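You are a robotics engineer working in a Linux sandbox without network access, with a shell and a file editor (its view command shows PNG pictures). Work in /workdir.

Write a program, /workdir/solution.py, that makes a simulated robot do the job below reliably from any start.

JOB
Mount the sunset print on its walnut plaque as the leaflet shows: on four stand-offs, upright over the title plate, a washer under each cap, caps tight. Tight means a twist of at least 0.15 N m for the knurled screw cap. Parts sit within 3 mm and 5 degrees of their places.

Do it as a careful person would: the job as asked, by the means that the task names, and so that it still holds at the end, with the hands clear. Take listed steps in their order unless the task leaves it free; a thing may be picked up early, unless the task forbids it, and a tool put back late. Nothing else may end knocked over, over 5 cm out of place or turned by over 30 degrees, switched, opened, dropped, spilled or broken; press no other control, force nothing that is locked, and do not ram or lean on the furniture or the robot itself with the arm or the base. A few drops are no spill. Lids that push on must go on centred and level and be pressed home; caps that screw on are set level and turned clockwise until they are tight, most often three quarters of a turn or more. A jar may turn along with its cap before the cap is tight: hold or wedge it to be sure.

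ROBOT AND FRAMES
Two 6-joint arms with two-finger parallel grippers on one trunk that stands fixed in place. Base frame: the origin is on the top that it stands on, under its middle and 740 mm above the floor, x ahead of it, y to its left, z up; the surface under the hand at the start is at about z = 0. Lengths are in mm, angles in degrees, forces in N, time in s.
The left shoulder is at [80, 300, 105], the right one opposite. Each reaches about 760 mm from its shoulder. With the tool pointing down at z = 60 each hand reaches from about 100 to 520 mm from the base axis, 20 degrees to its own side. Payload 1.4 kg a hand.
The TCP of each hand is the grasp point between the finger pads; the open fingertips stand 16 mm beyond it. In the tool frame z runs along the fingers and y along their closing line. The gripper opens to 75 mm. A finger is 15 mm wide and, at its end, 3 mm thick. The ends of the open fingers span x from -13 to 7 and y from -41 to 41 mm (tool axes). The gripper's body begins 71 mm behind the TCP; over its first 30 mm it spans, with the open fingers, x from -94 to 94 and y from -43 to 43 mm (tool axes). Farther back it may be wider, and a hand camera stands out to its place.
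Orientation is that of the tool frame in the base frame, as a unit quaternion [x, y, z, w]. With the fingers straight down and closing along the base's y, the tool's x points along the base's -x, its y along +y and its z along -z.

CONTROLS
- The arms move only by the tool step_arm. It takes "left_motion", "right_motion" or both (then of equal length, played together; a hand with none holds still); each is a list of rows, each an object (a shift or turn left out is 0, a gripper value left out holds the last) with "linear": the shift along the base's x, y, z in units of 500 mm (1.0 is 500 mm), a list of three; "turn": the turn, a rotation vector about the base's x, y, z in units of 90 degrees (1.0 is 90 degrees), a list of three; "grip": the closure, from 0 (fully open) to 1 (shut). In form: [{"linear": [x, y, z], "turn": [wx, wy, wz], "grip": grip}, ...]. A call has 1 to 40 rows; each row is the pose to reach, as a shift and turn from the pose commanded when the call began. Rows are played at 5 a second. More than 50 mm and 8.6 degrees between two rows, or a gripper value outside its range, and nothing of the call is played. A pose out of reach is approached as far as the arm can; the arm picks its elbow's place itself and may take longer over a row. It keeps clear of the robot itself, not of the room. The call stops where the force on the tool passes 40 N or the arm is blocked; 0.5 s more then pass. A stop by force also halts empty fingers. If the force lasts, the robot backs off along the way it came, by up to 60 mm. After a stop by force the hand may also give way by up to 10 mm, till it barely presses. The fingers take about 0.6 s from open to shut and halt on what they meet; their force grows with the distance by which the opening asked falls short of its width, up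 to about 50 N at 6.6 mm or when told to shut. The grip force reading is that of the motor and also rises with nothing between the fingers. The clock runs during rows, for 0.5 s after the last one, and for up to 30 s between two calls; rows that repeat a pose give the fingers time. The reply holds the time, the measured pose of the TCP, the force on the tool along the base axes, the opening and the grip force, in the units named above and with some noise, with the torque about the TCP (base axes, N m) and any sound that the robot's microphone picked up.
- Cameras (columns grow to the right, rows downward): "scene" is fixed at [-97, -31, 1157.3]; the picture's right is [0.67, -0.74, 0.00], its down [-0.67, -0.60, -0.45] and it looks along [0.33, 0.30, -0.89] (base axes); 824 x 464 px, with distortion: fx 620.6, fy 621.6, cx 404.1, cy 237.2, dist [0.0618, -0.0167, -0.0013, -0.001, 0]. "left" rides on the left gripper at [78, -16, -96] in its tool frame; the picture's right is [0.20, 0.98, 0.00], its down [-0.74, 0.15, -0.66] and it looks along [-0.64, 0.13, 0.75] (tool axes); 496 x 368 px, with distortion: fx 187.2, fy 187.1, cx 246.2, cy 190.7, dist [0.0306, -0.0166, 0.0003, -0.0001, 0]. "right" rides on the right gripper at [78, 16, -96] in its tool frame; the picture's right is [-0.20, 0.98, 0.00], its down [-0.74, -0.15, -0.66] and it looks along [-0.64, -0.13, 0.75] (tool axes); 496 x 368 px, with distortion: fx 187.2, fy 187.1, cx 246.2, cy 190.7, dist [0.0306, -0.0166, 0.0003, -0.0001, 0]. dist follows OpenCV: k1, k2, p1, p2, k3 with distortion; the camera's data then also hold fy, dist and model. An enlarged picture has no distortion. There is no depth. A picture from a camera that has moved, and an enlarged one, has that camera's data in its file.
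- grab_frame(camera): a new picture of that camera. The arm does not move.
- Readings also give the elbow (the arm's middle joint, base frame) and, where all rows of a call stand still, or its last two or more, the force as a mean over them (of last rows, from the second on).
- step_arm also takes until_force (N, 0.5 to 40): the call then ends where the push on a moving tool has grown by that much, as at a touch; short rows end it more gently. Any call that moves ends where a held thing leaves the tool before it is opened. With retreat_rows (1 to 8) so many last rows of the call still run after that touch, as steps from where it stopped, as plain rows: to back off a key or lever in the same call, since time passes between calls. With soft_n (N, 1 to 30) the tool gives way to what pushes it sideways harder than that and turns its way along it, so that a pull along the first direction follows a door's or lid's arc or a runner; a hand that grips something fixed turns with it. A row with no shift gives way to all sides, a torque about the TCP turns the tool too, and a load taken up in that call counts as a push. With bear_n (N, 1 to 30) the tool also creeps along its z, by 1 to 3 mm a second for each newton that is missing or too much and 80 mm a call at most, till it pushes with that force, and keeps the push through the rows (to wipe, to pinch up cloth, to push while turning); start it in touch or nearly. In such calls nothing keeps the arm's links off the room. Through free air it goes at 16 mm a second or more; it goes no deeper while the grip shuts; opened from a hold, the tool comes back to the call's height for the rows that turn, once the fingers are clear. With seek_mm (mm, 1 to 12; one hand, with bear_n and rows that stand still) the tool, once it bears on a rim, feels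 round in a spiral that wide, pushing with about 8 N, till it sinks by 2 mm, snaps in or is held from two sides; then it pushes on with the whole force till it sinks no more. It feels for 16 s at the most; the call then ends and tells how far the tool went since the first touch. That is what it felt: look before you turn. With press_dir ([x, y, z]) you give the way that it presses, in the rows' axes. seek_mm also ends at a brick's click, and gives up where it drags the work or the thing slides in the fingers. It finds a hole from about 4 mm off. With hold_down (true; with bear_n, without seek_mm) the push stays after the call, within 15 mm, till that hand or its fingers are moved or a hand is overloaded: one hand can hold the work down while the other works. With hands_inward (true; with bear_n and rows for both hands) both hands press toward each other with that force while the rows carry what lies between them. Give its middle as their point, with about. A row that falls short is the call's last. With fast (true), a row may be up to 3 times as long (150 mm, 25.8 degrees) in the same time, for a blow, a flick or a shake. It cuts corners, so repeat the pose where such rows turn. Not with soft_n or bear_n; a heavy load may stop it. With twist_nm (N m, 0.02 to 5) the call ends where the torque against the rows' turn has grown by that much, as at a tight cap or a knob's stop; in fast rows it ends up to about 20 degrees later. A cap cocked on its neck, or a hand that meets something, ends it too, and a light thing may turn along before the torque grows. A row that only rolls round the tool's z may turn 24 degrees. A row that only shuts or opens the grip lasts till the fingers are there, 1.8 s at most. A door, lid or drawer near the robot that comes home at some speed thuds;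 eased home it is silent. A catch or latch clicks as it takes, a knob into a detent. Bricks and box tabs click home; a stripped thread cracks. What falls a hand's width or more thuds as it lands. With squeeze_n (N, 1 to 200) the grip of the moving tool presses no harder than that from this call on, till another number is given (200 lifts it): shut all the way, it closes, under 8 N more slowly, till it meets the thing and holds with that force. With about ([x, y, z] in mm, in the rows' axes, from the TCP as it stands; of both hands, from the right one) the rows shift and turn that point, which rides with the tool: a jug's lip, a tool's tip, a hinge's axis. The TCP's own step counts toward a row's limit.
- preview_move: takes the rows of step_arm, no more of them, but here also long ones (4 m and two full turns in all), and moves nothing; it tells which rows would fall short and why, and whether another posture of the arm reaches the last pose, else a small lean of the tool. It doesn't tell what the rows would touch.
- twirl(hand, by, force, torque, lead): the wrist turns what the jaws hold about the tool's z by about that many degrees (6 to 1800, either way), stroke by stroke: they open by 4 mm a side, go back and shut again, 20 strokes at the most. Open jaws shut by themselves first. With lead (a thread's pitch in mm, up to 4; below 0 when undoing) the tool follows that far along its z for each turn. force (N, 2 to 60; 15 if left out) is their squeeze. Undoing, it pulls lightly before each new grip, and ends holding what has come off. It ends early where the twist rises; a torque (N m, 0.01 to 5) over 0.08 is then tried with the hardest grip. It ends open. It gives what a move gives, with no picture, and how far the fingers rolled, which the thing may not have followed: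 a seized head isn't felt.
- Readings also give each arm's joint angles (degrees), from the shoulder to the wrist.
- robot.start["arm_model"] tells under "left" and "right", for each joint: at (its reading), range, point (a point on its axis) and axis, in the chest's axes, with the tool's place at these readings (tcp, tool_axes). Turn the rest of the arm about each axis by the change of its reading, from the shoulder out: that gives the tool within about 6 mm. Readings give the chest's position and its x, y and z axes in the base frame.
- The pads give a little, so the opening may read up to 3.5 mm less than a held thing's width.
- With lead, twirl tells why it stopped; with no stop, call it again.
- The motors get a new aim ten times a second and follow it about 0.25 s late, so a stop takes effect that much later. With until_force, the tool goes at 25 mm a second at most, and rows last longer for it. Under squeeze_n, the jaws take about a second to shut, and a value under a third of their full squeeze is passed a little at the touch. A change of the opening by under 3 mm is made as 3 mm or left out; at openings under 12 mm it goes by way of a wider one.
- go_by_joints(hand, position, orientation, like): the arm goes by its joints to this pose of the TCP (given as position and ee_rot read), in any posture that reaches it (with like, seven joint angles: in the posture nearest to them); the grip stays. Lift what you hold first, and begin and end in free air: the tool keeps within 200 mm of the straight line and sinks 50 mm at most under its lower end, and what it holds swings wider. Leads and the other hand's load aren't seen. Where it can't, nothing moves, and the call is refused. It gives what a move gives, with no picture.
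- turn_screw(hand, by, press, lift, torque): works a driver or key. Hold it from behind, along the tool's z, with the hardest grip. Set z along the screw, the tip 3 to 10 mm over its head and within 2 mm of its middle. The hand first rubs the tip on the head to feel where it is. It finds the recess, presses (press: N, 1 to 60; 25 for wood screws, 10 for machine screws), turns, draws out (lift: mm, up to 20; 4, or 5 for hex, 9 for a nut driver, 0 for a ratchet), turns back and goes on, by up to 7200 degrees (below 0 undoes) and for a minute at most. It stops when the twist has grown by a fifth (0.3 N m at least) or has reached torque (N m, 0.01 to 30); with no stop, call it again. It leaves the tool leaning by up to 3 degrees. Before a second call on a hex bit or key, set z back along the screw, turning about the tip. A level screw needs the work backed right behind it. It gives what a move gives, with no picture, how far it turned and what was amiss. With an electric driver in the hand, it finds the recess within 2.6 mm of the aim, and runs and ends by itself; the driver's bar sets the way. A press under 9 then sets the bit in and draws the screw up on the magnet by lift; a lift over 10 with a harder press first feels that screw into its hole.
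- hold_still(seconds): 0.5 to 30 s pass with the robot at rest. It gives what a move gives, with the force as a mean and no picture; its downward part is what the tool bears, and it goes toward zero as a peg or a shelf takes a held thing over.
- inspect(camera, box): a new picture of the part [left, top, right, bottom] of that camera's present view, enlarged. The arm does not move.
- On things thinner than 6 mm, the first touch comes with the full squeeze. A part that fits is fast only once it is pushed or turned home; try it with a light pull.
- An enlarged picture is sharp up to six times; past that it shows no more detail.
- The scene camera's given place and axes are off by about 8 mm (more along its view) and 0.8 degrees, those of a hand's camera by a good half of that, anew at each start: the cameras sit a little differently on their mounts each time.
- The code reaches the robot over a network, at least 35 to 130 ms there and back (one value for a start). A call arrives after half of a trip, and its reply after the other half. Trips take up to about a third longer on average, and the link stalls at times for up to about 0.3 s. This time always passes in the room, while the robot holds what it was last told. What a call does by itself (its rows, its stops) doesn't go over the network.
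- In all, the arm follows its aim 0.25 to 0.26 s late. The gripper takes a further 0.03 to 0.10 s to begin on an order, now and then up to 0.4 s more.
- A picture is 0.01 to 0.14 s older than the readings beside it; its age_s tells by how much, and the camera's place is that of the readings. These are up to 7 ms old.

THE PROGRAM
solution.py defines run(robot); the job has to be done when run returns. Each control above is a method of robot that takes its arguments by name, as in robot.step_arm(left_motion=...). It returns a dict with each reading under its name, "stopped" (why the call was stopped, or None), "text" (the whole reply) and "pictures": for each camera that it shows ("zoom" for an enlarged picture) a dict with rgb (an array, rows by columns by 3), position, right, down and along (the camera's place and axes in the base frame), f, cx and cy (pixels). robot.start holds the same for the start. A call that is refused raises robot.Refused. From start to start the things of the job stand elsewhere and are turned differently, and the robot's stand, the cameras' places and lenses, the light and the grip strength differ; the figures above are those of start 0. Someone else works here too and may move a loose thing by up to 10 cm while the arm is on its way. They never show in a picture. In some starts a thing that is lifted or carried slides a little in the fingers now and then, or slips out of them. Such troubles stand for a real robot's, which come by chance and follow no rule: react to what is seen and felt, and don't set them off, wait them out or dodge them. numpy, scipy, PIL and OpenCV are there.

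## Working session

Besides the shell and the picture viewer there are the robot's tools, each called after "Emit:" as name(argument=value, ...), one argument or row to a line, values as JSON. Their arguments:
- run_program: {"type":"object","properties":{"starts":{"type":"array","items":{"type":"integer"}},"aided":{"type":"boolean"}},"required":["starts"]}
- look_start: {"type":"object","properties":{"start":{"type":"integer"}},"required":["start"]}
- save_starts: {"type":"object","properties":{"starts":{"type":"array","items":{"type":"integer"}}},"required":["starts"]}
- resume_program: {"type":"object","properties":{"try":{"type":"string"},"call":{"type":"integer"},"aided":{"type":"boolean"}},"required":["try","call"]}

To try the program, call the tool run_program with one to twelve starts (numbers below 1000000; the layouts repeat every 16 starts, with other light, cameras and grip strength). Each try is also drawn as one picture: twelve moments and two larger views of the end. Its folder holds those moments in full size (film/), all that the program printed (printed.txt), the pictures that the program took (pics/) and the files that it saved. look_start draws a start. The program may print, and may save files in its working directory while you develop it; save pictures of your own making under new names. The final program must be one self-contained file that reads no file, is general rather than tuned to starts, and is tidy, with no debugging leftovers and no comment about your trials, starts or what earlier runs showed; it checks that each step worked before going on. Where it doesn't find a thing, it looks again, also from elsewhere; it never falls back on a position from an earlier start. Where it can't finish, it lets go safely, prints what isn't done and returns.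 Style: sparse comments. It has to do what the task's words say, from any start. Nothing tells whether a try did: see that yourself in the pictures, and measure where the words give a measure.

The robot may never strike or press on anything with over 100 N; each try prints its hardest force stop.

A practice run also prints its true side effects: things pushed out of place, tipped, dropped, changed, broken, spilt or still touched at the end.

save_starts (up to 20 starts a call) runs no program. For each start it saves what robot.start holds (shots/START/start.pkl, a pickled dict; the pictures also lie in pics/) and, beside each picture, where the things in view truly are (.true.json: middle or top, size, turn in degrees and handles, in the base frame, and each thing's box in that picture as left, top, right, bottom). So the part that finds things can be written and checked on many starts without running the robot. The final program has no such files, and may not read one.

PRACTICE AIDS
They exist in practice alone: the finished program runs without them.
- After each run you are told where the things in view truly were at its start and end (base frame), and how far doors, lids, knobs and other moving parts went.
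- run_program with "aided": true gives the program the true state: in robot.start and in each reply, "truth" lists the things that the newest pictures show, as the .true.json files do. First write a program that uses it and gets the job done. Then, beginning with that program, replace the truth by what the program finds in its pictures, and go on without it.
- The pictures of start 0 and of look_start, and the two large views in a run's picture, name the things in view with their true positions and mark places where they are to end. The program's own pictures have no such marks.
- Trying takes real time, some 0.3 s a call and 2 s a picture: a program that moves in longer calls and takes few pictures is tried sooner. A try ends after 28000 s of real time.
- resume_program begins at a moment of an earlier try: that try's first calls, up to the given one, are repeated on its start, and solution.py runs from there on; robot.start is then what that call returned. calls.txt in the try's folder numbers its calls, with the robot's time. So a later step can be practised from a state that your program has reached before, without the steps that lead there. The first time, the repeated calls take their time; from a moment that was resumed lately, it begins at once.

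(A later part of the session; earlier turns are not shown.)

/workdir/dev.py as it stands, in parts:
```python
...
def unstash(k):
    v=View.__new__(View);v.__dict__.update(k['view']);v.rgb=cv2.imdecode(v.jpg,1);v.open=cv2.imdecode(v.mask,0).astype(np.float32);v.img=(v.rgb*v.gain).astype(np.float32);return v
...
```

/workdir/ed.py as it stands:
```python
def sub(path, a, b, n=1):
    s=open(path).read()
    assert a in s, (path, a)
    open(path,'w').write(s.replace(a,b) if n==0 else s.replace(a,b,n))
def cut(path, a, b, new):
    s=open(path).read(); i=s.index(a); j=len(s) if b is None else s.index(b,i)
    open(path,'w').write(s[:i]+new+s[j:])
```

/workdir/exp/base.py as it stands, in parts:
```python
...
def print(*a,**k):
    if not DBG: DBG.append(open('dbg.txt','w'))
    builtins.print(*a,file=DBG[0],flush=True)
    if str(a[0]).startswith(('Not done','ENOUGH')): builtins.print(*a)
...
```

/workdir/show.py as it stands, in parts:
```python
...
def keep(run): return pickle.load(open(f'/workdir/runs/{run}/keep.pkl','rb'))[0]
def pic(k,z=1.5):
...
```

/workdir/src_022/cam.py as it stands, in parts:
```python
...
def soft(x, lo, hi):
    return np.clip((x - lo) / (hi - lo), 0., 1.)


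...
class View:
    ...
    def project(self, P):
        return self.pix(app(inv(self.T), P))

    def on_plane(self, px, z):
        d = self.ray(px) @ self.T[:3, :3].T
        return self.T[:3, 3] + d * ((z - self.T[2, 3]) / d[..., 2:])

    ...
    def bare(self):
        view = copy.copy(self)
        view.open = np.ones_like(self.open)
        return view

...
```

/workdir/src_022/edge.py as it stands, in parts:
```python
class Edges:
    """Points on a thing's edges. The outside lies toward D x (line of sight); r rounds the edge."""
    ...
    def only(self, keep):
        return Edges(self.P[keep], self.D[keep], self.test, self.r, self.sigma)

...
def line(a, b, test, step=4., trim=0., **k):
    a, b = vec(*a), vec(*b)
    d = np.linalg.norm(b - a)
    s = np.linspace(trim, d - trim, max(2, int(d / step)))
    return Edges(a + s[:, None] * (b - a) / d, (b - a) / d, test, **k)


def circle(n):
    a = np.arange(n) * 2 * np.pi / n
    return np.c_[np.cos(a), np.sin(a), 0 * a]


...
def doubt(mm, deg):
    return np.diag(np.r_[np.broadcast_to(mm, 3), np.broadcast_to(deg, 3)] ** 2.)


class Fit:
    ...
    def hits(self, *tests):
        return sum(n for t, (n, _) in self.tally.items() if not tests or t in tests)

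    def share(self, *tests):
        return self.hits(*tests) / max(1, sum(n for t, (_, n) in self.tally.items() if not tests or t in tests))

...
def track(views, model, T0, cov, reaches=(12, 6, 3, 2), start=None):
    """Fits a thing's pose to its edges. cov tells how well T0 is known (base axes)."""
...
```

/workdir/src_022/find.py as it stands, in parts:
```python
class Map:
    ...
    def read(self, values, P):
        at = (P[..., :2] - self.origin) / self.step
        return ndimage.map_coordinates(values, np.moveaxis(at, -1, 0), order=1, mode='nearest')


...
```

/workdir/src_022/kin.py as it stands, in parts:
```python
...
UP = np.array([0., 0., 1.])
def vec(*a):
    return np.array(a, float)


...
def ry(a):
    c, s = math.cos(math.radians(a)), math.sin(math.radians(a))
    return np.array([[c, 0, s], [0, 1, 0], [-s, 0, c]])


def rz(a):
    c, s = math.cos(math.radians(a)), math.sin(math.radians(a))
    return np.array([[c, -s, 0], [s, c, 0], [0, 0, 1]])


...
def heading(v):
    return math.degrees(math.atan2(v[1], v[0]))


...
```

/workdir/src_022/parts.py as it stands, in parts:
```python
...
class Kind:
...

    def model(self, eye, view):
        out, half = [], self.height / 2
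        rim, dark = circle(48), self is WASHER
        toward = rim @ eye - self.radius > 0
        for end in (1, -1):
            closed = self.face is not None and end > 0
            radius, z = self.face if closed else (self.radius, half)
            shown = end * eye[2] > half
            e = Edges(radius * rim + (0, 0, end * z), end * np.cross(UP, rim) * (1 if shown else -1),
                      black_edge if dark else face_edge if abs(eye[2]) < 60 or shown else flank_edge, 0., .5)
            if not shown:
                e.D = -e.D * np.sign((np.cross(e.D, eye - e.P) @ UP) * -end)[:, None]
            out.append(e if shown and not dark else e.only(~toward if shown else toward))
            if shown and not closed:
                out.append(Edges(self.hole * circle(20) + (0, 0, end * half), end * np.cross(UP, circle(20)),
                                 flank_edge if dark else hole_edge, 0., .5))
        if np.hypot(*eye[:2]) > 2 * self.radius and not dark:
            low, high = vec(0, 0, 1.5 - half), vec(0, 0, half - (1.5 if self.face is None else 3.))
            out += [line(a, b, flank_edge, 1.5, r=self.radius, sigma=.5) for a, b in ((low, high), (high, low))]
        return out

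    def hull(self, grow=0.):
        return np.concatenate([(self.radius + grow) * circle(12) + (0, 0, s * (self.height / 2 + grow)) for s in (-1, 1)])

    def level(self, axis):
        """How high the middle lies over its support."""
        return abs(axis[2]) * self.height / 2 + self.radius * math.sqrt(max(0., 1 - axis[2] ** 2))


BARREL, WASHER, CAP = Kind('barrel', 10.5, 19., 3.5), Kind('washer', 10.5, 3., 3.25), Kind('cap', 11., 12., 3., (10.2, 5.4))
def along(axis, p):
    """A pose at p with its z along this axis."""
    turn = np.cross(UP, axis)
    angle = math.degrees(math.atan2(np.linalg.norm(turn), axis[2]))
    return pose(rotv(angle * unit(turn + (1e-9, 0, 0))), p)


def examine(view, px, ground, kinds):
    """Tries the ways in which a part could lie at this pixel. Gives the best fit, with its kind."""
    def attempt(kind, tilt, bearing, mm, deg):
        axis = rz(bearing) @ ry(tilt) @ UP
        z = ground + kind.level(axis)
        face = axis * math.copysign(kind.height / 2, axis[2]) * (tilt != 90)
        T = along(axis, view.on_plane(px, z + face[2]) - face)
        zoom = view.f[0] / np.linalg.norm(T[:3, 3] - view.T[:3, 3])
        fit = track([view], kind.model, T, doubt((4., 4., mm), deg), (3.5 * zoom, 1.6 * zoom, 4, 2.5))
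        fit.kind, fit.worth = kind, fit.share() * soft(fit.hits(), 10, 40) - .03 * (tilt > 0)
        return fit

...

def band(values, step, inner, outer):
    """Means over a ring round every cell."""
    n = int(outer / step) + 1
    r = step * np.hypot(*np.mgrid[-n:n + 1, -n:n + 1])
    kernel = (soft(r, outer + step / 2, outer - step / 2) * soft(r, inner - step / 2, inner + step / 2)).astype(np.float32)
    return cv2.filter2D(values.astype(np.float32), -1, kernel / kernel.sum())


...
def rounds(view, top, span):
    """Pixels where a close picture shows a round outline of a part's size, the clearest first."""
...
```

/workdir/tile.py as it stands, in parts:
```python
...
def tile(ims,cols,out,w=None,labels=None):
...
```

View /workdir/v/a.png

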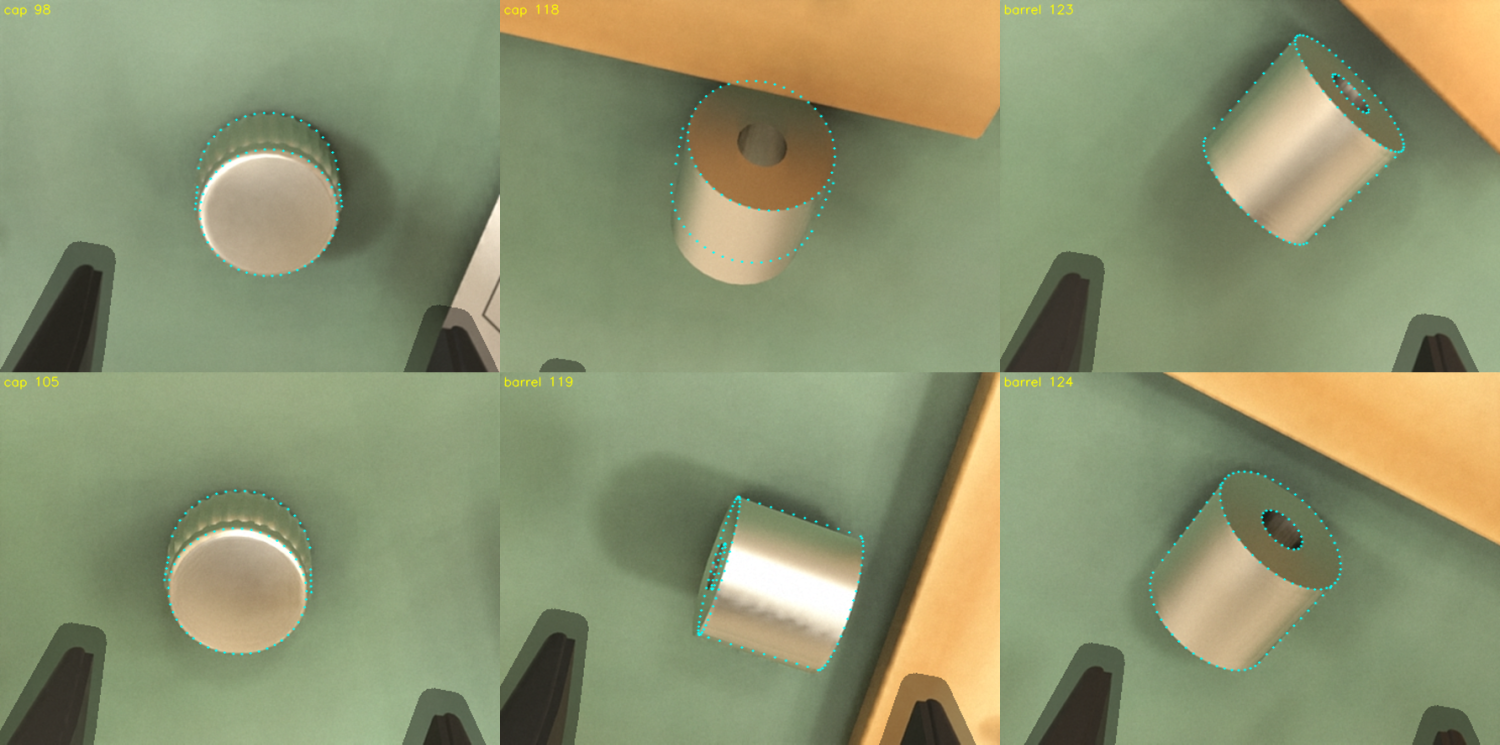

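```bash
cd /workdir && cp -r src src_023 && cat > e.py <<'E'
from ed import *
f='src/parts.py'
cut(f,"    def model(self, eye, view):","    def hull(",'''    def model(self, eye, view, mirror=False):
        """mirror: its faces are upright, and so take the colour of what it lies on."""
        out, half = [], self.height / 2
        rim, dark = circle(48), self is WASHER
        toward = rim @ eye - self.radius > 0
        for end in (1, -1):
            closed = self.face is not None and end > 0
            radius, z = self.face if closed else (self.radius, half)
            shown = end * eye[2] > half
            e = Edges(radius * rim + (0, 0, end * z), end * np.cross(UP, rim) * (1 if shown else -1),
                      black_edge if dark else face_edge if shown and not mirror else flank_edge, 0., .5)
            if not shown:
                e.D = -e.D * np.sign((np.cross(e.D, eye - e.P) @ UP) * -end)[:, None]
            out.append(e if shown and not dark else e.only(~toward if shown else toward))
            if shown and not closed and end * eye[2] > .3 * np.linalg.norm(eye):
                out.append(Edges(self.hole * circle(20) + (0, 0, end * half), end * np.cross(UP, circle(20)),
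                                 flank_edge if dark or mirror else hole_edge, 0., .5))
        if np.hypot(*eye[:2]) > 2 * self.radius and not dark:
            low, high = vec(0, 0, 1.5 - half), vec(0, 0, half - (1.5 if self.face is None else 3.))
            out += [line(a, b, flank_edge, 1.5, r=self.radius, sigma=.5) for a, b in ((low, high), (high, low))]
        return out

''')
cut(f,"    def attempt(kind, tilt, bearing, mm, deg):","def band(",'''    def attempt(kind, tilt, bearing, mm, deg, end=1):
        axis = rz(bearing) @ ry(tilt) @ UP
        z, face = ground + kind.level(axis), axis * end * kind.height / 2
        T = along(axis, view.on_plane(px, z + face[2]) - face)
        zoom = view.f[0] / np.linalg.norm(T[:3, 3] - view.T[:3, 3])
        model = functools.partial(kind.model, mirror=tilt == 90)
        fit = track([view], model, T, doubt((4., 4., mm), deg), (3.5 * zoom, 1.6 * zoom, 4, 2.5))
        fit.kind, fit.worth = kind, fit.share() * soft(fit.hits(), 10, 40) - .03 * (tilt > 0) - .05 * (tilt == 90)
        return fit

    fits = [attempt(kind, 0, 0, 1., 1.5) for kind in kinds]
    if max(f.worth for f in fits) < .85:
        toward = heading(view.T[:3, 3] - view.on_plane(px, ground))
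        for kind in kinds:
            fits += [attempt(kind, 25, bearing, 1.5, 8.) for bearing in range(0, 360, 60)]
            if kind is not WASHER:
                fits += [attempt(kind, 90, b, 1., (1.5, 1.5, 15.), 0) for b in range(0, 360 if kind is CAP else 180, 23)]
                fits += [attempt(kind, 90, toward + b, 1., (1.5, 1.5, 15.)) for b in range(-50, 51, 25)]
            if kind is CAP:
                fits.append(attempt(kind, 180, 0, 1., 1.5, -1))
    return sorted(fits, key=lambda f: -f.worth)


''')
E
python3 e.py; cat > t.py <<'E'
exec(open('show.py').read().split("if __name__")[0])
rng=np.random.default_rng(0)
def ex(k,mid):
    close=unstash(k);top=mid+UP*9.5;best=None;ground=max(0,round((k['T'][2,3]-8)/8)*8) if k['T'][2,3]>13 else 0
    for px in rounds(close, top, 34)[:2] + [close.project(top)]:
        fits=examine(close,px,ground,[BARREL,CAP]);fit=fits[0]
        best = fit if best is None or fit.worth > best.worth else best
        if best.worth>.8:break
    return best
for run,idx,mid in(('023_start17',range(7,20),vec(437,185,6)),('023_start26',range(8,20),vec(456,19,6))):
    A=[k for k in keep(run) if k['tag']=='examine']
    for i in idx:
        t=time.time();b=ex(A[i],mid);print(run,i,b.kind.name,f'{b.worth:.2f}',b.T[:3,3],b.T[:3,2],f'{time.time()-t:.1f}')
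E
python3 t.py
```

```text
023_start17 7 barrel 0.71 [425.74 184.54   9.96] [ 1.   -0.01  0.01] 2.5
023_start17 8 barrel 0.87 [425.1  184.67   9.83] [-1.    0.   -0.01] 0.8
023_start17 9 barrel 0.74 [425.67 184.47   9.85] [ 1.   -0.01  0.01] 2.3
023_start17 10 barrel 0.89 [425.07 184.5   10.25] [-1.    0.   -0.01] 0.8
023_start17 11 barrel 0.75 [425.66 184.35   9.92] [ 1.   -0.01  0.01] 2.6
023_start17 12 barrel 0.82 [425.15 184.55  10.12] [-1.    0.   -0.01] 0.8
023_start17 13 barrel 0.74 [425.38 184.26  10.05] [ 1.   -0.01  0.01] 2.5
023_start17 14 barrel 0.88 [425.15 184.4   10.05] [-1.    0.   -0.01] 0.9
023_start17 15 barrel 0.78 [425.49 184.29  10.03] [-1.    0.01 -0.01] 2.5
023_start17 16 barrel 0.88 [425.08 184.35  10.41] [-1.    0.   -0.01] 0.8
023_start17 17 barrel 0.76 [425.61 184.2   10.15] [-1.    0.01 -0.01] 2.5
023_start17 18 barrel 0.88 [425.07 184.11  10.8 ] [-1.  0. -0.] 1.4
023_start17 19 barrel 0.74 [425.14 184.24  10.26] [ 1. -0.  0.] 2.5
023_start26 8 barrel 0.81 [451.71  19.88  11.39] [-0.91  0.41  0.01] 1.5
023_start26 9 barrel 0.86 [450.05  21.2   11.01] [-0.91  0.41 -0.01] 1.6
023_start26 10 barrel 0.83 [450.07  21.27  10.74] [-0.91  0.41 -0.01] 1.6
023_start26 11 barrel 0.82 [451.99  20.08  11.11] [-0.91  0.4   0.01] 2.6
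023_start26 12 barrel 0.87 [449.97  21.17  10.96] [-0.91  0.41 -0.01] 1.8
023_start26 13 barrel 0.82 [451.73  20.01  11.16] [-0.91  0.41  0.01] 2.9
023_start26 14 barrel 0.86 [450.05  21.13  10.79] [-0.91  0.41 -0.01] 1.7
023_start26 15 barrel 0.80 [450.14  21.51  10.6 ] [-0.91  0.41 -0.  ] 1.6
023_start26 16 barrel 0.87 [449.93  21.08  10.91] [-0.91  0.41 -0.01] 1.5
023_start26 17 barrel 0.80 [449.97  21.89  10.58] [-0.91  0.41 -0.  ] 1.5
023_start26 18 barrel 0.70 [450.77  22.02   9.96] [-0.91  0.42 -0.01] 2.4
023_start26 19 barrel 0.77 [450.48  21.72  10.16] [-0.91  0.41 -0.01] 2.6
```

```bash
cd /workdir && cat > t.py <<'E'
exec(open('show.py').read().split("if __name__")[0])
def ex(k,mid):
    close=unstash(k);top=mid+UP*9.5;best=None;ground=8 if k['T'][2,3]>(16 if k['kind']=='barrel' else 11) else 0
    for px in rounds(close, top, 34)[:2] + [close.project(top)]:
        fits=examine(close,px,ground,[BARREL,CAP]);fit=fits[0]
        best = fit if best is None or fit.worth > best.worth else best
        if best.worth>.8:break
    return best
L=[]
for s in (16,19,20,21,23,25,27,28,30,31):
    run=f'023_start{s}';A=[k for k in keep(run) if k['tag']=='examine' and k['kind']!='washer'];o=[]
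    for i,k in enumerate(A):
        b=ex(k,k['T'][:3,3]);o.append(f'{b.kind.name[0]}{b.worth:.2f}/{b.T[2,2]:.2f}'+('!' if b.kind.name!=k['kind'] else ''))
        if b.worth<.75: k['T'],k['kind']=b.T,b.kind.name;L.append((f'{s} {i} {b.worth:.2f}',k))
    print(s,*o)
tile([pic(k,1.) for _,k in L],4,'/workdir/v/a.png',1500,[n for n,k in L])
E
python3 t.py; grep -n 'Hardware call' runs/023_start31/dbg.txt; awk '/== Hardware/{n++} n==2' runs/023_start31/dbg.txt | cut -c1-150 | grep -v 'plaque (' | sed -n 1,75p
```

```text
16 b0.90/1.00 b0.85/1.00 b0.92/1.00 b0.93/1.00 b0.97/1.00
19 b0.00/1.00 b0.92/1.00 b0.92/1.00 b0.91/1.00 b0.89/1.00
20 b0.79/1.00 b0.90/1.00 b0.76/1.00 b0.82/1.00 c0.90/1.00
21 b0.93/1.00 b0.92/1.00 b0.93/1.00 b0.89/1.00 b0.96/1.00 b0.85/1.00
23 b0.92/1.00 b0.88/1.00 b0.94/1.00 b0.81/1.00 b0.85/1.00
25 b0.90/1.00 b0.90/1.00 b0.89/1.00 b0.86/1.00
27 b0.95/1.00 b0.85/1.00 b0.83/1.00 b0.91/1.00
28 b0.00/1.00 b0.88/1.00 b0.88/1.00 b0.80/1.00 b0.87/1.00 b0.89/1.00 b0.94/1.00
30 b0.00/1.00 b0.88/1.00 b0.81/1.00 b0.96/1.00 b0.91/1.00 b0.88/1.00
31 b0.88/1.00 b0.86/1.00 b0.95/1.00 b0.69/0.24 b0.91/1.00 c0.89/1.00
6:== Hardware call 23 cpu 6 real 0.8
103:== Hardware call 212 cpu 16 real 7.8
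== Hardware call 212 cpu 16 real 7.8
pick washer left [ 267.79 -107.99   18.5 ] 2.6 of 4
  seen washer 0.90 [ 0.75 -1.55  0.55] [-0. -0.  1.]
  shut 18.8 [-0.22  0.53 -0.98 -0.    0.11 -0.04] [-2.5  5.8  0.5]
seat 3 270 -0.4
    held 0.85 [-1.28  0.48 10.01] [-0.18  0.48 -0.  ] -0.5
    miss [-2.27  0.99 18.59]
    held 0.96 [-1.24  0.46  9.99] [-0.14  0.46 -0.03] -0.5
    miss [ 0.74 -0.1   3.61]
    held 0.92 [-1.2   0.45  9.95] [-0.1   0.45 -0.07] -0.5
    miss [-0.43  0.06  4.91]
  dip 6.5 [ 0.11  0.92  0.55 -0.44 -0.73 -0.7 ] [-0.4 -0.7  0.9]
  check 0.85 58 z 40.2 [-1.43  0.12 -1.34  1.03  0.4  -0.  ]
pick washer right [ 269.45 -266.57   18.5 ] 2.4 of 3
  seen washer 0.93 [0.48 0.05 1.08] [-0.01  0.01  1.  ]
  shut 19.3 [-0.33 -0.78 -0.79 -0.14  0.48  0.03] [ 0.2 -1.2  4.2]
seat 1 120 -0.9
    held 0.94 [ 0.1  -0.19 10.49] [ 1.29 -0.19  0.3 ] -0.8
    miss [ 2.66 -4.19 17.32]
    held 0.85 [ 0.07 -0.16 10.54] [ 1.26 -0.16  0.34] -0.8
    miss [-0.02 -0.22  4.21]
  dip 5.9 [ 0.22  1.29 -0.27 -0.    0.33  0.22] [ 0.3 -0.5  1.2]
  check 0.85 58 z 41.6 [-0.22 -0.67  0.06  0.    0.03  0.  ]
pick washer right [ 267.79 -159.87   18.5 ] 1.9 of 2
  seen washer 0.85 [ 1.22 -2.23  0.88] [-0.   -0.01  1.  ]
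  shut 19.3 [-0.29 -0.22 -0.81 -0.13  0.09 -0.22] [-0.5 -1.6  2.8]
seat 2 135 -0.7
    held 0.81 [-0.95 -0.16  9.95] [ 0.42 -0.16 -0.23] -0.8
    miss [ 3.02 -0.93 18.56]
    held 0.63 [-0.25  0.28  9.04] [ 1.12  0.28 -1.14] -1.2
    miss [-0.   -0.56  4.3 ]
  dip 6.6 [0.33 1.1  0.48 0.15 0.43 0.43] [-0.4 -0.8  1.7]
  check 0.87 59 z 40.6 [-0.1  -0.07 -0.9  -0.54  0.1   0.  ]
pick washer right [ 269.45 -214.95   18.5 ] 3.0 of 1
  seen washer 0.88 [-0.43  1.    0.95] [-0.01 -0.01  1.  ]
  seen washer 0.94 [-0.07 -0.14 -0.22] [-0.01 -0.    1.  ]
  shut 19.3 [-0.55  0.34 -1.62 -0.03  0.12 -0.05] [1.2 1.3 2.5]
seat 0 315 -12.8
    held 0.98 [-0.12 -0.06  9.19] [ 0.87 -0.06 -0.16] -12.9
    miss [ 2.05 -1.63 17.8 ]
    held 0.98 [0.19 0.04 8.7 ] [ 1.18  0.04 -0.65] -13.0
    miss [0.86 0.45 4.88]
    held 0.98 [ 0.16 -0.02  8.77] [ 1.14 -0.02 -0.57] -13.1
    miss [ 0.31 -0.25  3.78]
  dip -0.5 [ 0.05  1.62  0.83 -0.4  -0.8  -0.52] [-3.8 -7.4  1.1]
  dip -0.3 [ 0.09  2.83  0.93 -0.4  -0.91 -0.52] [ 1.9 -0.9  6.9]
    held 0.39 [ 0.16 -0.02  8.77] [ 1.14 -0.02 -0.57] -13.1
    miss [-1.7   0.6   3.91]
    held 0.68 [-0.53 -0.15  6.94] [ 0.45 -0.15 -2.4 ] -13.1
    miss [ 1.75 -1.05  5.51]
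    held 0.76 [-0.08 -0.03  6.49] [ 0.9  -0.03 -2.86] -13.3
    miss [0.16 0.27 6.24]
  dip 1.6 [ 0.01  2.3  -0.42 -0.14  0.81  0.61] [-2.7 -3.8  1.1]
  dip 1.7 [ 0.03  2.69 -0.43 -0.13  0.72  0.61] [-0.1 -3.   3.4]
    held 0.40 [-0.08 -0.03  6.49] [ 0.9  -0.03 -2.86] -13.3
    miss [ 2.29 -1.99  5.59]
    held 0.62 [-0.69 -0.23  6.6 ] [ 0.29 -0.23 -2.75] -13.3
    miss [ 0.37 -0.9   1.05]
  dip 2.0 [ 0.03  1.14  1.16 -0.35 -0.83 -0.24] [-3.  -6.   1.9]
  dip 2.4 [ 0.13  2.56  1.15 -0.29 -0.84 -0.23] [1.3 0.  7.1]
    held 0.73 [-0.86 -0.31  6.69] [ 0.12 -0.31 -2.65] -13.3
    miss [-1.3   0.85  4.8 ]
  dip 0.4 [-0.28  2.56 -0.99  0.23  0.77  0.59] [ 0.  -0.3  2.9]
  dip 0.6 [-0.18  2.66 -0.69 -0.04  0.38  0.59] [-3.4 -7.   1.7]
SETBACK the washer does not go on the stud ['step', 'seat']
seat 0 315 -13.3
    held 0.82 [-0.66 -0.18  6.98] [ 0.32 -0.18 -2.37] -27.2
    miss [ 2.87  0.56 17.97]
    held 0.70 [-0.54  0.05  6.76] [ 0.44  0.05 -2.59] -13.1
    miss [0.28 0.52 3.85]
  dip 1.3 [-0.45  2.06 -0.23 -0.1  -0.9   0.43] [-2.7 -4.1  2.1]
  dip 1.5 [-0.46  2.32 -0.23 -0.08 -0.89  0.42] [-4.  -5.1  2.5]
    held 0.65 [-1.2  -0.07  7.22] [-0.21 -0.07 -2.13] -13.1
    miss [ 1.65 -1.19  3.49]
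    held 0.70 [-1.37 -0.19  7.31] [-0.39 -0.19 -2.03] -13.3
```

View /workdir/v/a.png

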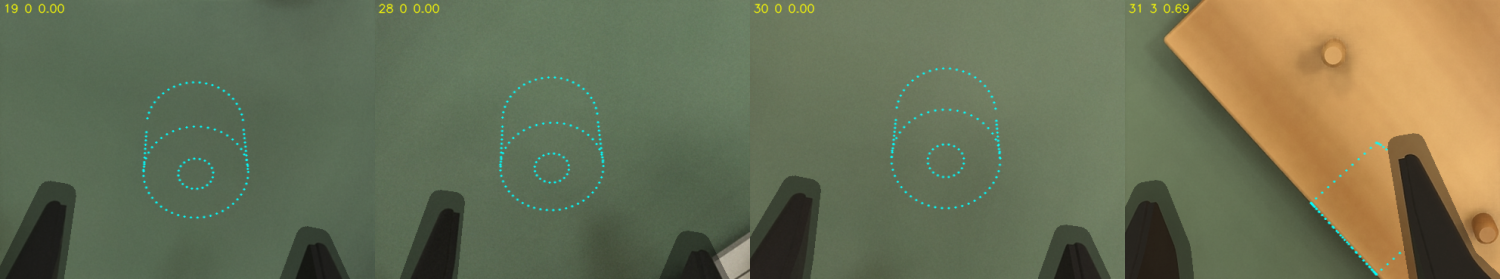

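```bash
cd /workdir && cat > t.py <<'E'
exec(open('show.py').read().split("if __name__")[0])
A=[k for k in keep('023_start31') if k['tag']=='sight' and k['kind']=='washer']
print(len(A))
L=[A[4],A[7],A[9],A[10],A[12],A[16]]
def crop(k):
    im=pic(k,2.5);v=unstash(k).bare();v.T=k['lens'];p=(v.project(k['H'][:3,3])*2.5).astype(int)
    return im[max(0,p[1]-330):p[1]+230,max(0,p[0]-300):p[0]+300]
tile([crop(k) for k in L],3,'/workdir/v/a.png',1650,[f"{k['kind']} {k['call']}" for k in L])
E
python3 t.py
```

```text
34
```

View /workdir/v/a.png

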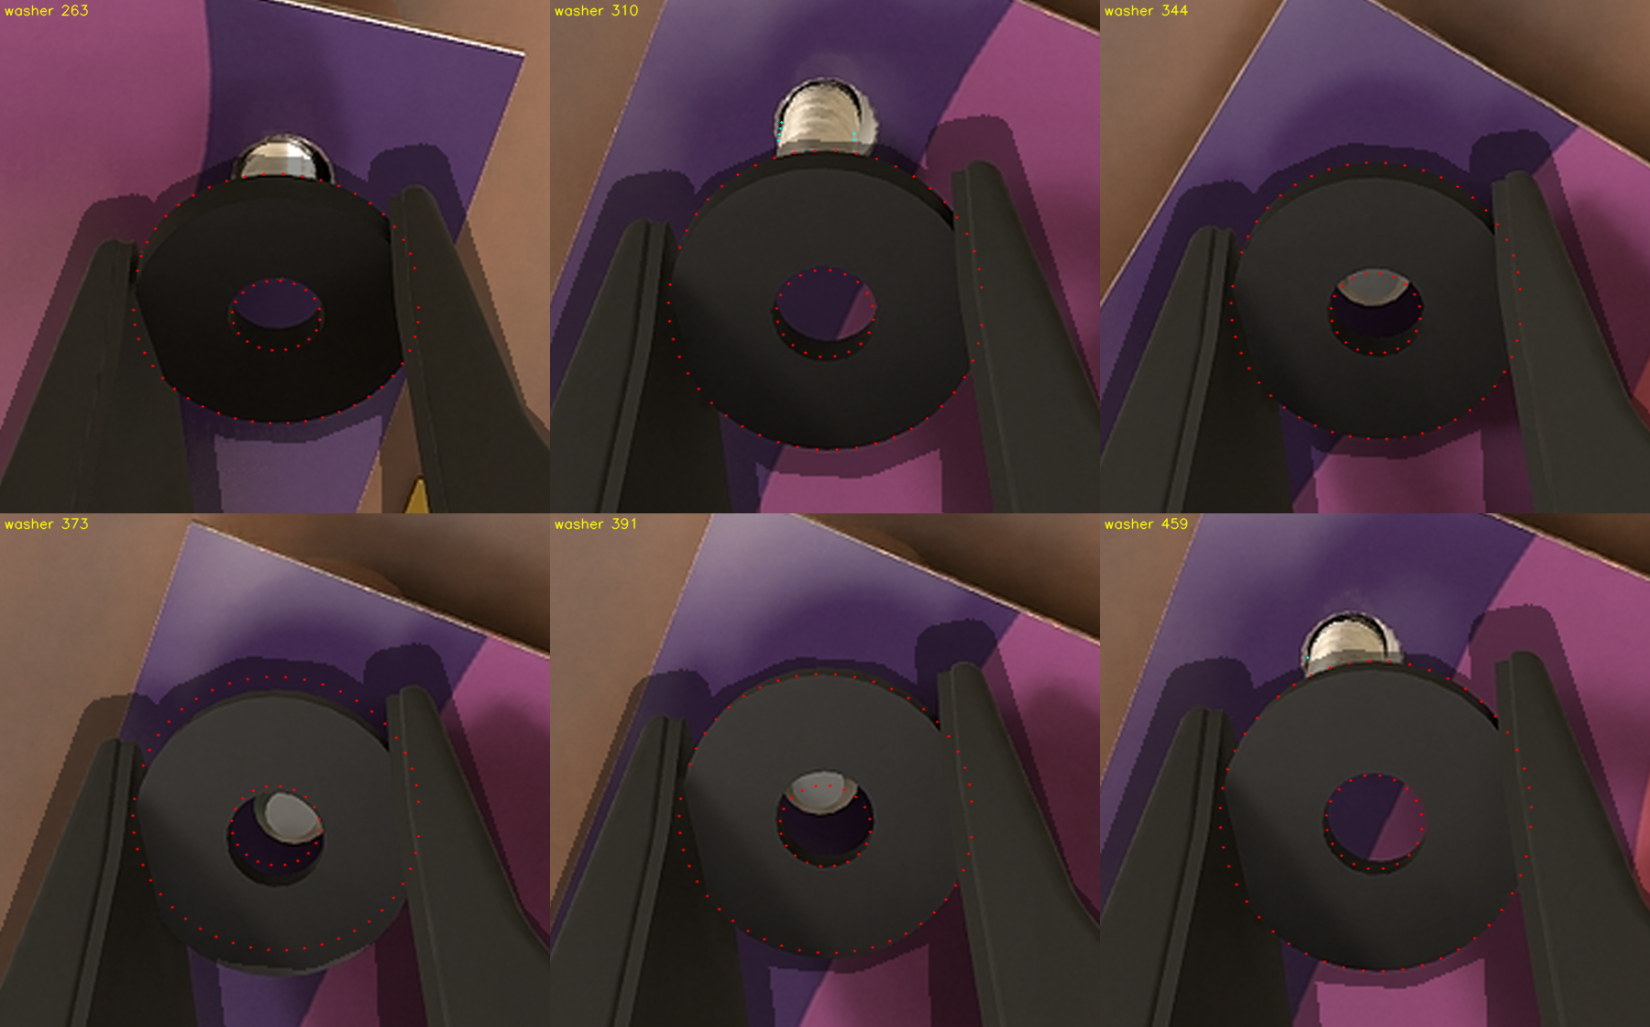

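```bash
cd /workdir && grep -h 'check' runs/023_start{16,20,31}/dbg.txt | cut -c1-100; cat > t.py <<'E'
exec(open('show.py').read().split("if __name__")[0])
A=[k for k in keep('023_start16') if k['tag']=='check' and k['kind']!='barrel']
L=A[:8]
tile([pic(k,1.2) for k in L],4,'/workdir/v/a.png',1700,[f"{k['kind']} {k['call']}" for k in L])
E
python3 t.py
```

```text
  check 0.90 98 z 29.4 [ 0.79 -1.   -0.13  0.26 -0.38 -0.16]
  check 0.83 91 z 29.2 [-1.12 -0.89 -0.26 -0.36 -0.14 -0.12]
  check 0.88 96 z 28.6 [ 0.61  0.17 -0.87  0.69  0.29 -0.11]
  check 0.85 93 z 30.1 [-0.35 -0.64  0.62  0.1  -0.05  0.05]
  check 0.26 18 z 41.5 [-0.61 -0.01 -0.05  0.   -0.17 -0.  ]
  check 0.22 15 z 41.4 [ 0.18  0.49 -0.06 -0.01  0.01 -0.  ]
SETBACK the washer is not on its stud ['step', 'check', 'missing']
  check 0.84 57 z 40.0 [-1.21 -0.44 -1.52 -0.77 -0.04  0.  ]
  check 0.94 64 z 41.8 [-0.18 -0.74  0.29 -0.03  0.2  -0.  ]
  check 0.56 38 z 42.4 [ 0.91 -1.79  0.87 -0.05 -0.95  0.02]
  check 0.91 100 z 29.6 [ 0.42 -1.07  0.11  0.38  0.3  -0.12]
  check 0.76 84 z 29.9 [ 0.38 -0.88  0.41  0.07 -0.1  -0.01]
  check 0.80 88 z 29.6 [-0.52 -0.64  0.07 -0.28 -0.14 -0.01]
  check 0.92 101 z 29.2 [-0.01  0.31 -0.25  0.09  0.79 -0.09]
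  check 0.85 58 z 40.9 [-0.2  -0.78 -0.63 -0.57  0.17  0.  ]
  check 0.90 61 z 41.9 [ 0.75 -1.54  0.4   0.04  0.02 -0.  ]
  check 0.81 55 z 41.7 [ 2.34 -0.64  0.2   0.31  0.46 -0.  ]
  check 0.91 62 z 41.1 [ 0.24  0.08 -0.37 -0.18 -0.34 -0.  ]
  check 0.93 74 z 52.4 [ 0.12  0.14 -0.17  0.02  0.25 -0.07]
  check 0.89 71 z 52.7 [-0.15 -0.43  0.14  0.25 -1.08  0.08]
  check 0.94 75 z 51.0 [-0.26 -0.95  0.07  0.68 -0.74  0.01]
  check 0.90 72 z 49.3 [-0.11 -1.    0.03  0.22 -0.69 -0.14]
  check 0.88 70 z 48.8 [ 0.01 -1.38 -0.19  0.59 -0.86 -0.06]
  check 0.88 97 z 29.2 [-0.54 -0.91 -0.27  0.05 -0.16 -0.19]
  check 0.93 102 z 29.2 [-0.21 -0.53 -0.26  0.13  0.54 -0.04]
  check 0.91 100 z 28.4 [-0.49 -1.   -1.05 -0.03  0.58  0.07]
  check 0.90 98 z 30.2 [-0.25  0.1   0.67  0.09 -0.33 -0.08]
  check 0.85 58 z 40.2 [-1.43  0.12 -1.34  1.03  0.4  -0.  ]
  check 0.85 58 z 41.6 [-0.22 -0.67  0.06  0.    0.03  0.  ]
  check 0.87 59 z 40.6 [-0.1  -0.07 -0.9  -0.54  0.1   0.  ]
  check 0.85 58 z 41.8 [ 0.58  1.02  0.26 -0.03 -0.11 -0.  ]
  check 0.89 71 z 51.7 [-0.27  0.52 -0.85 -0.11 -1.17 -0.07]
  check 0.90 72 z 52.5 [-0.32 -0.26 -0.1   0.55 -1.2   0.01]
  check 0.86 69 z 51.1 [ 0.04 -0.14  0.11  0.17 -1.12  0.  ]
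```

View /workdir/v/a.png

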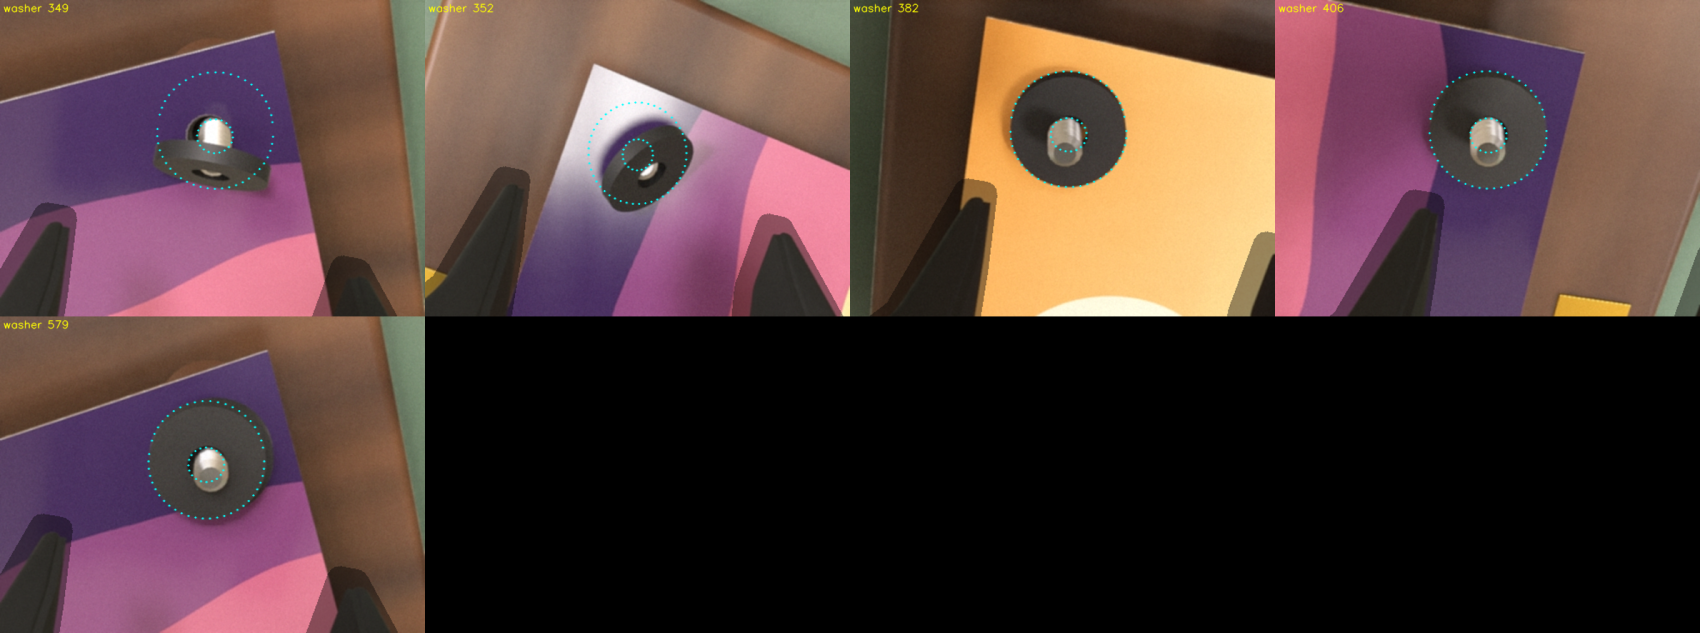

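```bash
cd /workdir && grep -h -E 'EXP|stroke|tighten|stop:' runs/023_start{20,31}/dbg.txt | cut -c1-200; grep -h -B3 -A3 'dip' runs/023_start20/dbg.txt | tail -12 | cut -c1-140
```

```text
tighten 2 right 0.0 [510] 21
  stroke False w 20.5 turned 199 of 0 [-0.29 -1.12  0.86 -0.62 -0.01  1.41] [0.7 2.1 2. ] [ 0.01 -0.2   0.07] [ 1.32 -1.46 -0.38]
  stroke False w 21.3 turned 200 of 199 [-0.2  -1.24  0.79 -0.46  0.51  1.31] [2.3 2.4 0.3] [ 0.   -0.13  0.04] [ 0.59 -0.41 -0.54]
  stroke False w 20.5 turned 200 of 399 [-0.38 -1.13  0.72 -0.44  0.03  0.95] [1.8 2.7 1. ] [ 0.02 -0.05  0.03] [ 1.24 -1.33 -0.88]
  stroke False w 20.9 turned 200 of 599 [-0.14 -0.94  0.64 -0.48  0.84  1.26] [2.4 1.5 1.9] [ 0.01 -0.11  0.  ] [ 0.97 -1.19 -0.06]
  stroke False w 20.9 turned 200 of 799 [-0.35 -1.14  0.76 -0.52  0.12  1.04] [1.2 2.  2.1] [ 0.03 -0.12  0.06] [ 1.27 -1.64 -0.78]
  stroke False w 20.5 turned 200 of 998 [-0.17 -1.2   0.88 -0.62  0.57  1.16] [1.7 1.4 1.6] [ 0.04 -0.07  0.06] [ 0.72 -0.53  0.06]
  stroke False w 21.3 turned 200 of 1198 [-0.3  -0.96  0.87 -0.61  0.37  1.32] [1.7 1.2 1.5] [ 0.   -0.13  0.06] [ 2.29 -1.9   0.17]
   stop: stopped in row 17 (right hand): the held thing left the tool; the commanded pose is now the measured one
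  stroke False w 0.0 turned 199 of 1398 [0. 0. 0. 0. 0. 0.] [ 0.8  0.4 -0.2] [-0.03  0.02 -0.02] [-10.03  12.02   4.79]
  EXP 20 1 19.4 [1 1.0 1.35 0.14] [2 1.8 1.47 0.13] [3 2.2 2.17 0.15] [4 3.2 2.07 0.16] [6 5.1 2.17 0.17] [9 7.9 2.35 0.25] [14 12.6 2.56 0.21]
  EXP 32 1 30.0 [1 0.1 2.15 0.14] [2 1.2 2.16 0.20] [3 2.1 2.16 0.18] [4 2.7 2.57 0.20] [6 4.9 2.37 0.24] [9 7.4 2.84 0.31] [14 12.1 3.06 0.29]
  EXP 200 1 51.5 [1 0.1 2.15 0.22] [2 0.7 2.46 0.24] [3 1.8 2.37 0.23] [4 2.5 2.66 0.29] [6 4.1 3.06 0.37] [9 6.7 3.44 0.47] [14 11.2 3.85 0.55]
  EXP 200 -1 51.0 [1 0.0 -1.10 -0.16] [2 -0.0 -1.95 -0.29] [3 -0.6 -2.39 -0.43] [4 -1.3 -2.64 -0.44] [6 -3.5 -2.35 -0.42] [9 -6.5 -2.32 -0.37] [14 -11.7 -2.16 -0.32]
   stop: stopped in row 3 (right hand): the torque grew by the amount asked; the commanded pose is now the measured one
  stroke True w 20.5 turned 3 of 1499 [0. 0. 0. 0. 0. 0.] [0.7 1.3 1.7] [ 0.07 -0.08 -0.2 ] [ 0.99 -0.49  0.24]
tighten 1 right 0.0 [520] 21
  stroke False w 20.7 turned 199 of 0 [ 0.16 -1.52  0.74 -0.45  1.69  1.21] [2.9 0.6 0.8] [ 0.1  -0.13  0.05] [1.21 0.08 0.25]
  stroke False w 21.0 turned 200 of 199 [ 0.28 -1.77  0.75 -0.52  0.85  0.74] [3.8 2.9 1.4] [ 0.11 -0.04  0.04] [ 1.34 -0.27 -1.81]
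  stroke False w 21.0 turned 199 of 399 [ 0.02 -1.46  0.66 -0.43  0.28  1.04] [2.9 2.4 0.6] [ 0.02 -0.06  0.05] [ 0.52  0.15 -0.62]
  stroke False w 21.0 turned 200 of 598 [ 0.41 -1.52  0.76 -0.58  0.92  1.16] [3.1 1.3 1.1] [ 0.14 -0.01  0.03] [ 1.77 -0.57  0.53]
  stroke False w 20.7 turned 200 of 798 [ 0.05 -1.67  1.03 -0.88  0.21  0.71] [3.2 2.3 1. ] [0.09 0.03 0.08] [ 0.56  0.06 -0.3 ]
  dip 3.9 [ 0.28  1.64 -1.24  0.85  0.9  -0.42] [-1.6 -3.2  0.5]
  dip 4.1 [ 0.26  1.96 -0.91  0.54  0.9  -0.43] [-1.8 -3.4  2.4]
    plaque (np.float64(0.95), 189) [0.5  0.12 0.  ] [-0.24 -0.29  0.48 -0.24 -0.67 -0.  ]
    held 0.85 [-1.17 -0.6  14.17] [-0.35 -0.6   0.18] -1.6
    miss [-1.79  1.    4.84]
    plaque (np.float64(0.96), 190) [ 0.04 -0.05  0.  ] [-0.31 -0.23  0.49 -0.18 -0.67  0.02]
    held 0.89 [-1.09 -0.58 14.08] [-0.27 -0.58  0.08] -1.8
    miss [-0.9   1.18  4.42]
  dip 4.2 [ 0.21  1.58 -0.02 -0.16  0.77 -0.34] [ 0.2 -2.1  3.2]
tighten 2 right 0.0 [510] 21
    plaque (np.float64(0.76), 105) [-0.12  0.02  0.  ] [-0.29 -0.33  0.28  0.   -0.74  0.2 ]
  check 0.93 74 z 52.4 [ 0.12  0.14 -0.17  0.02  0.25 -0.07]
```

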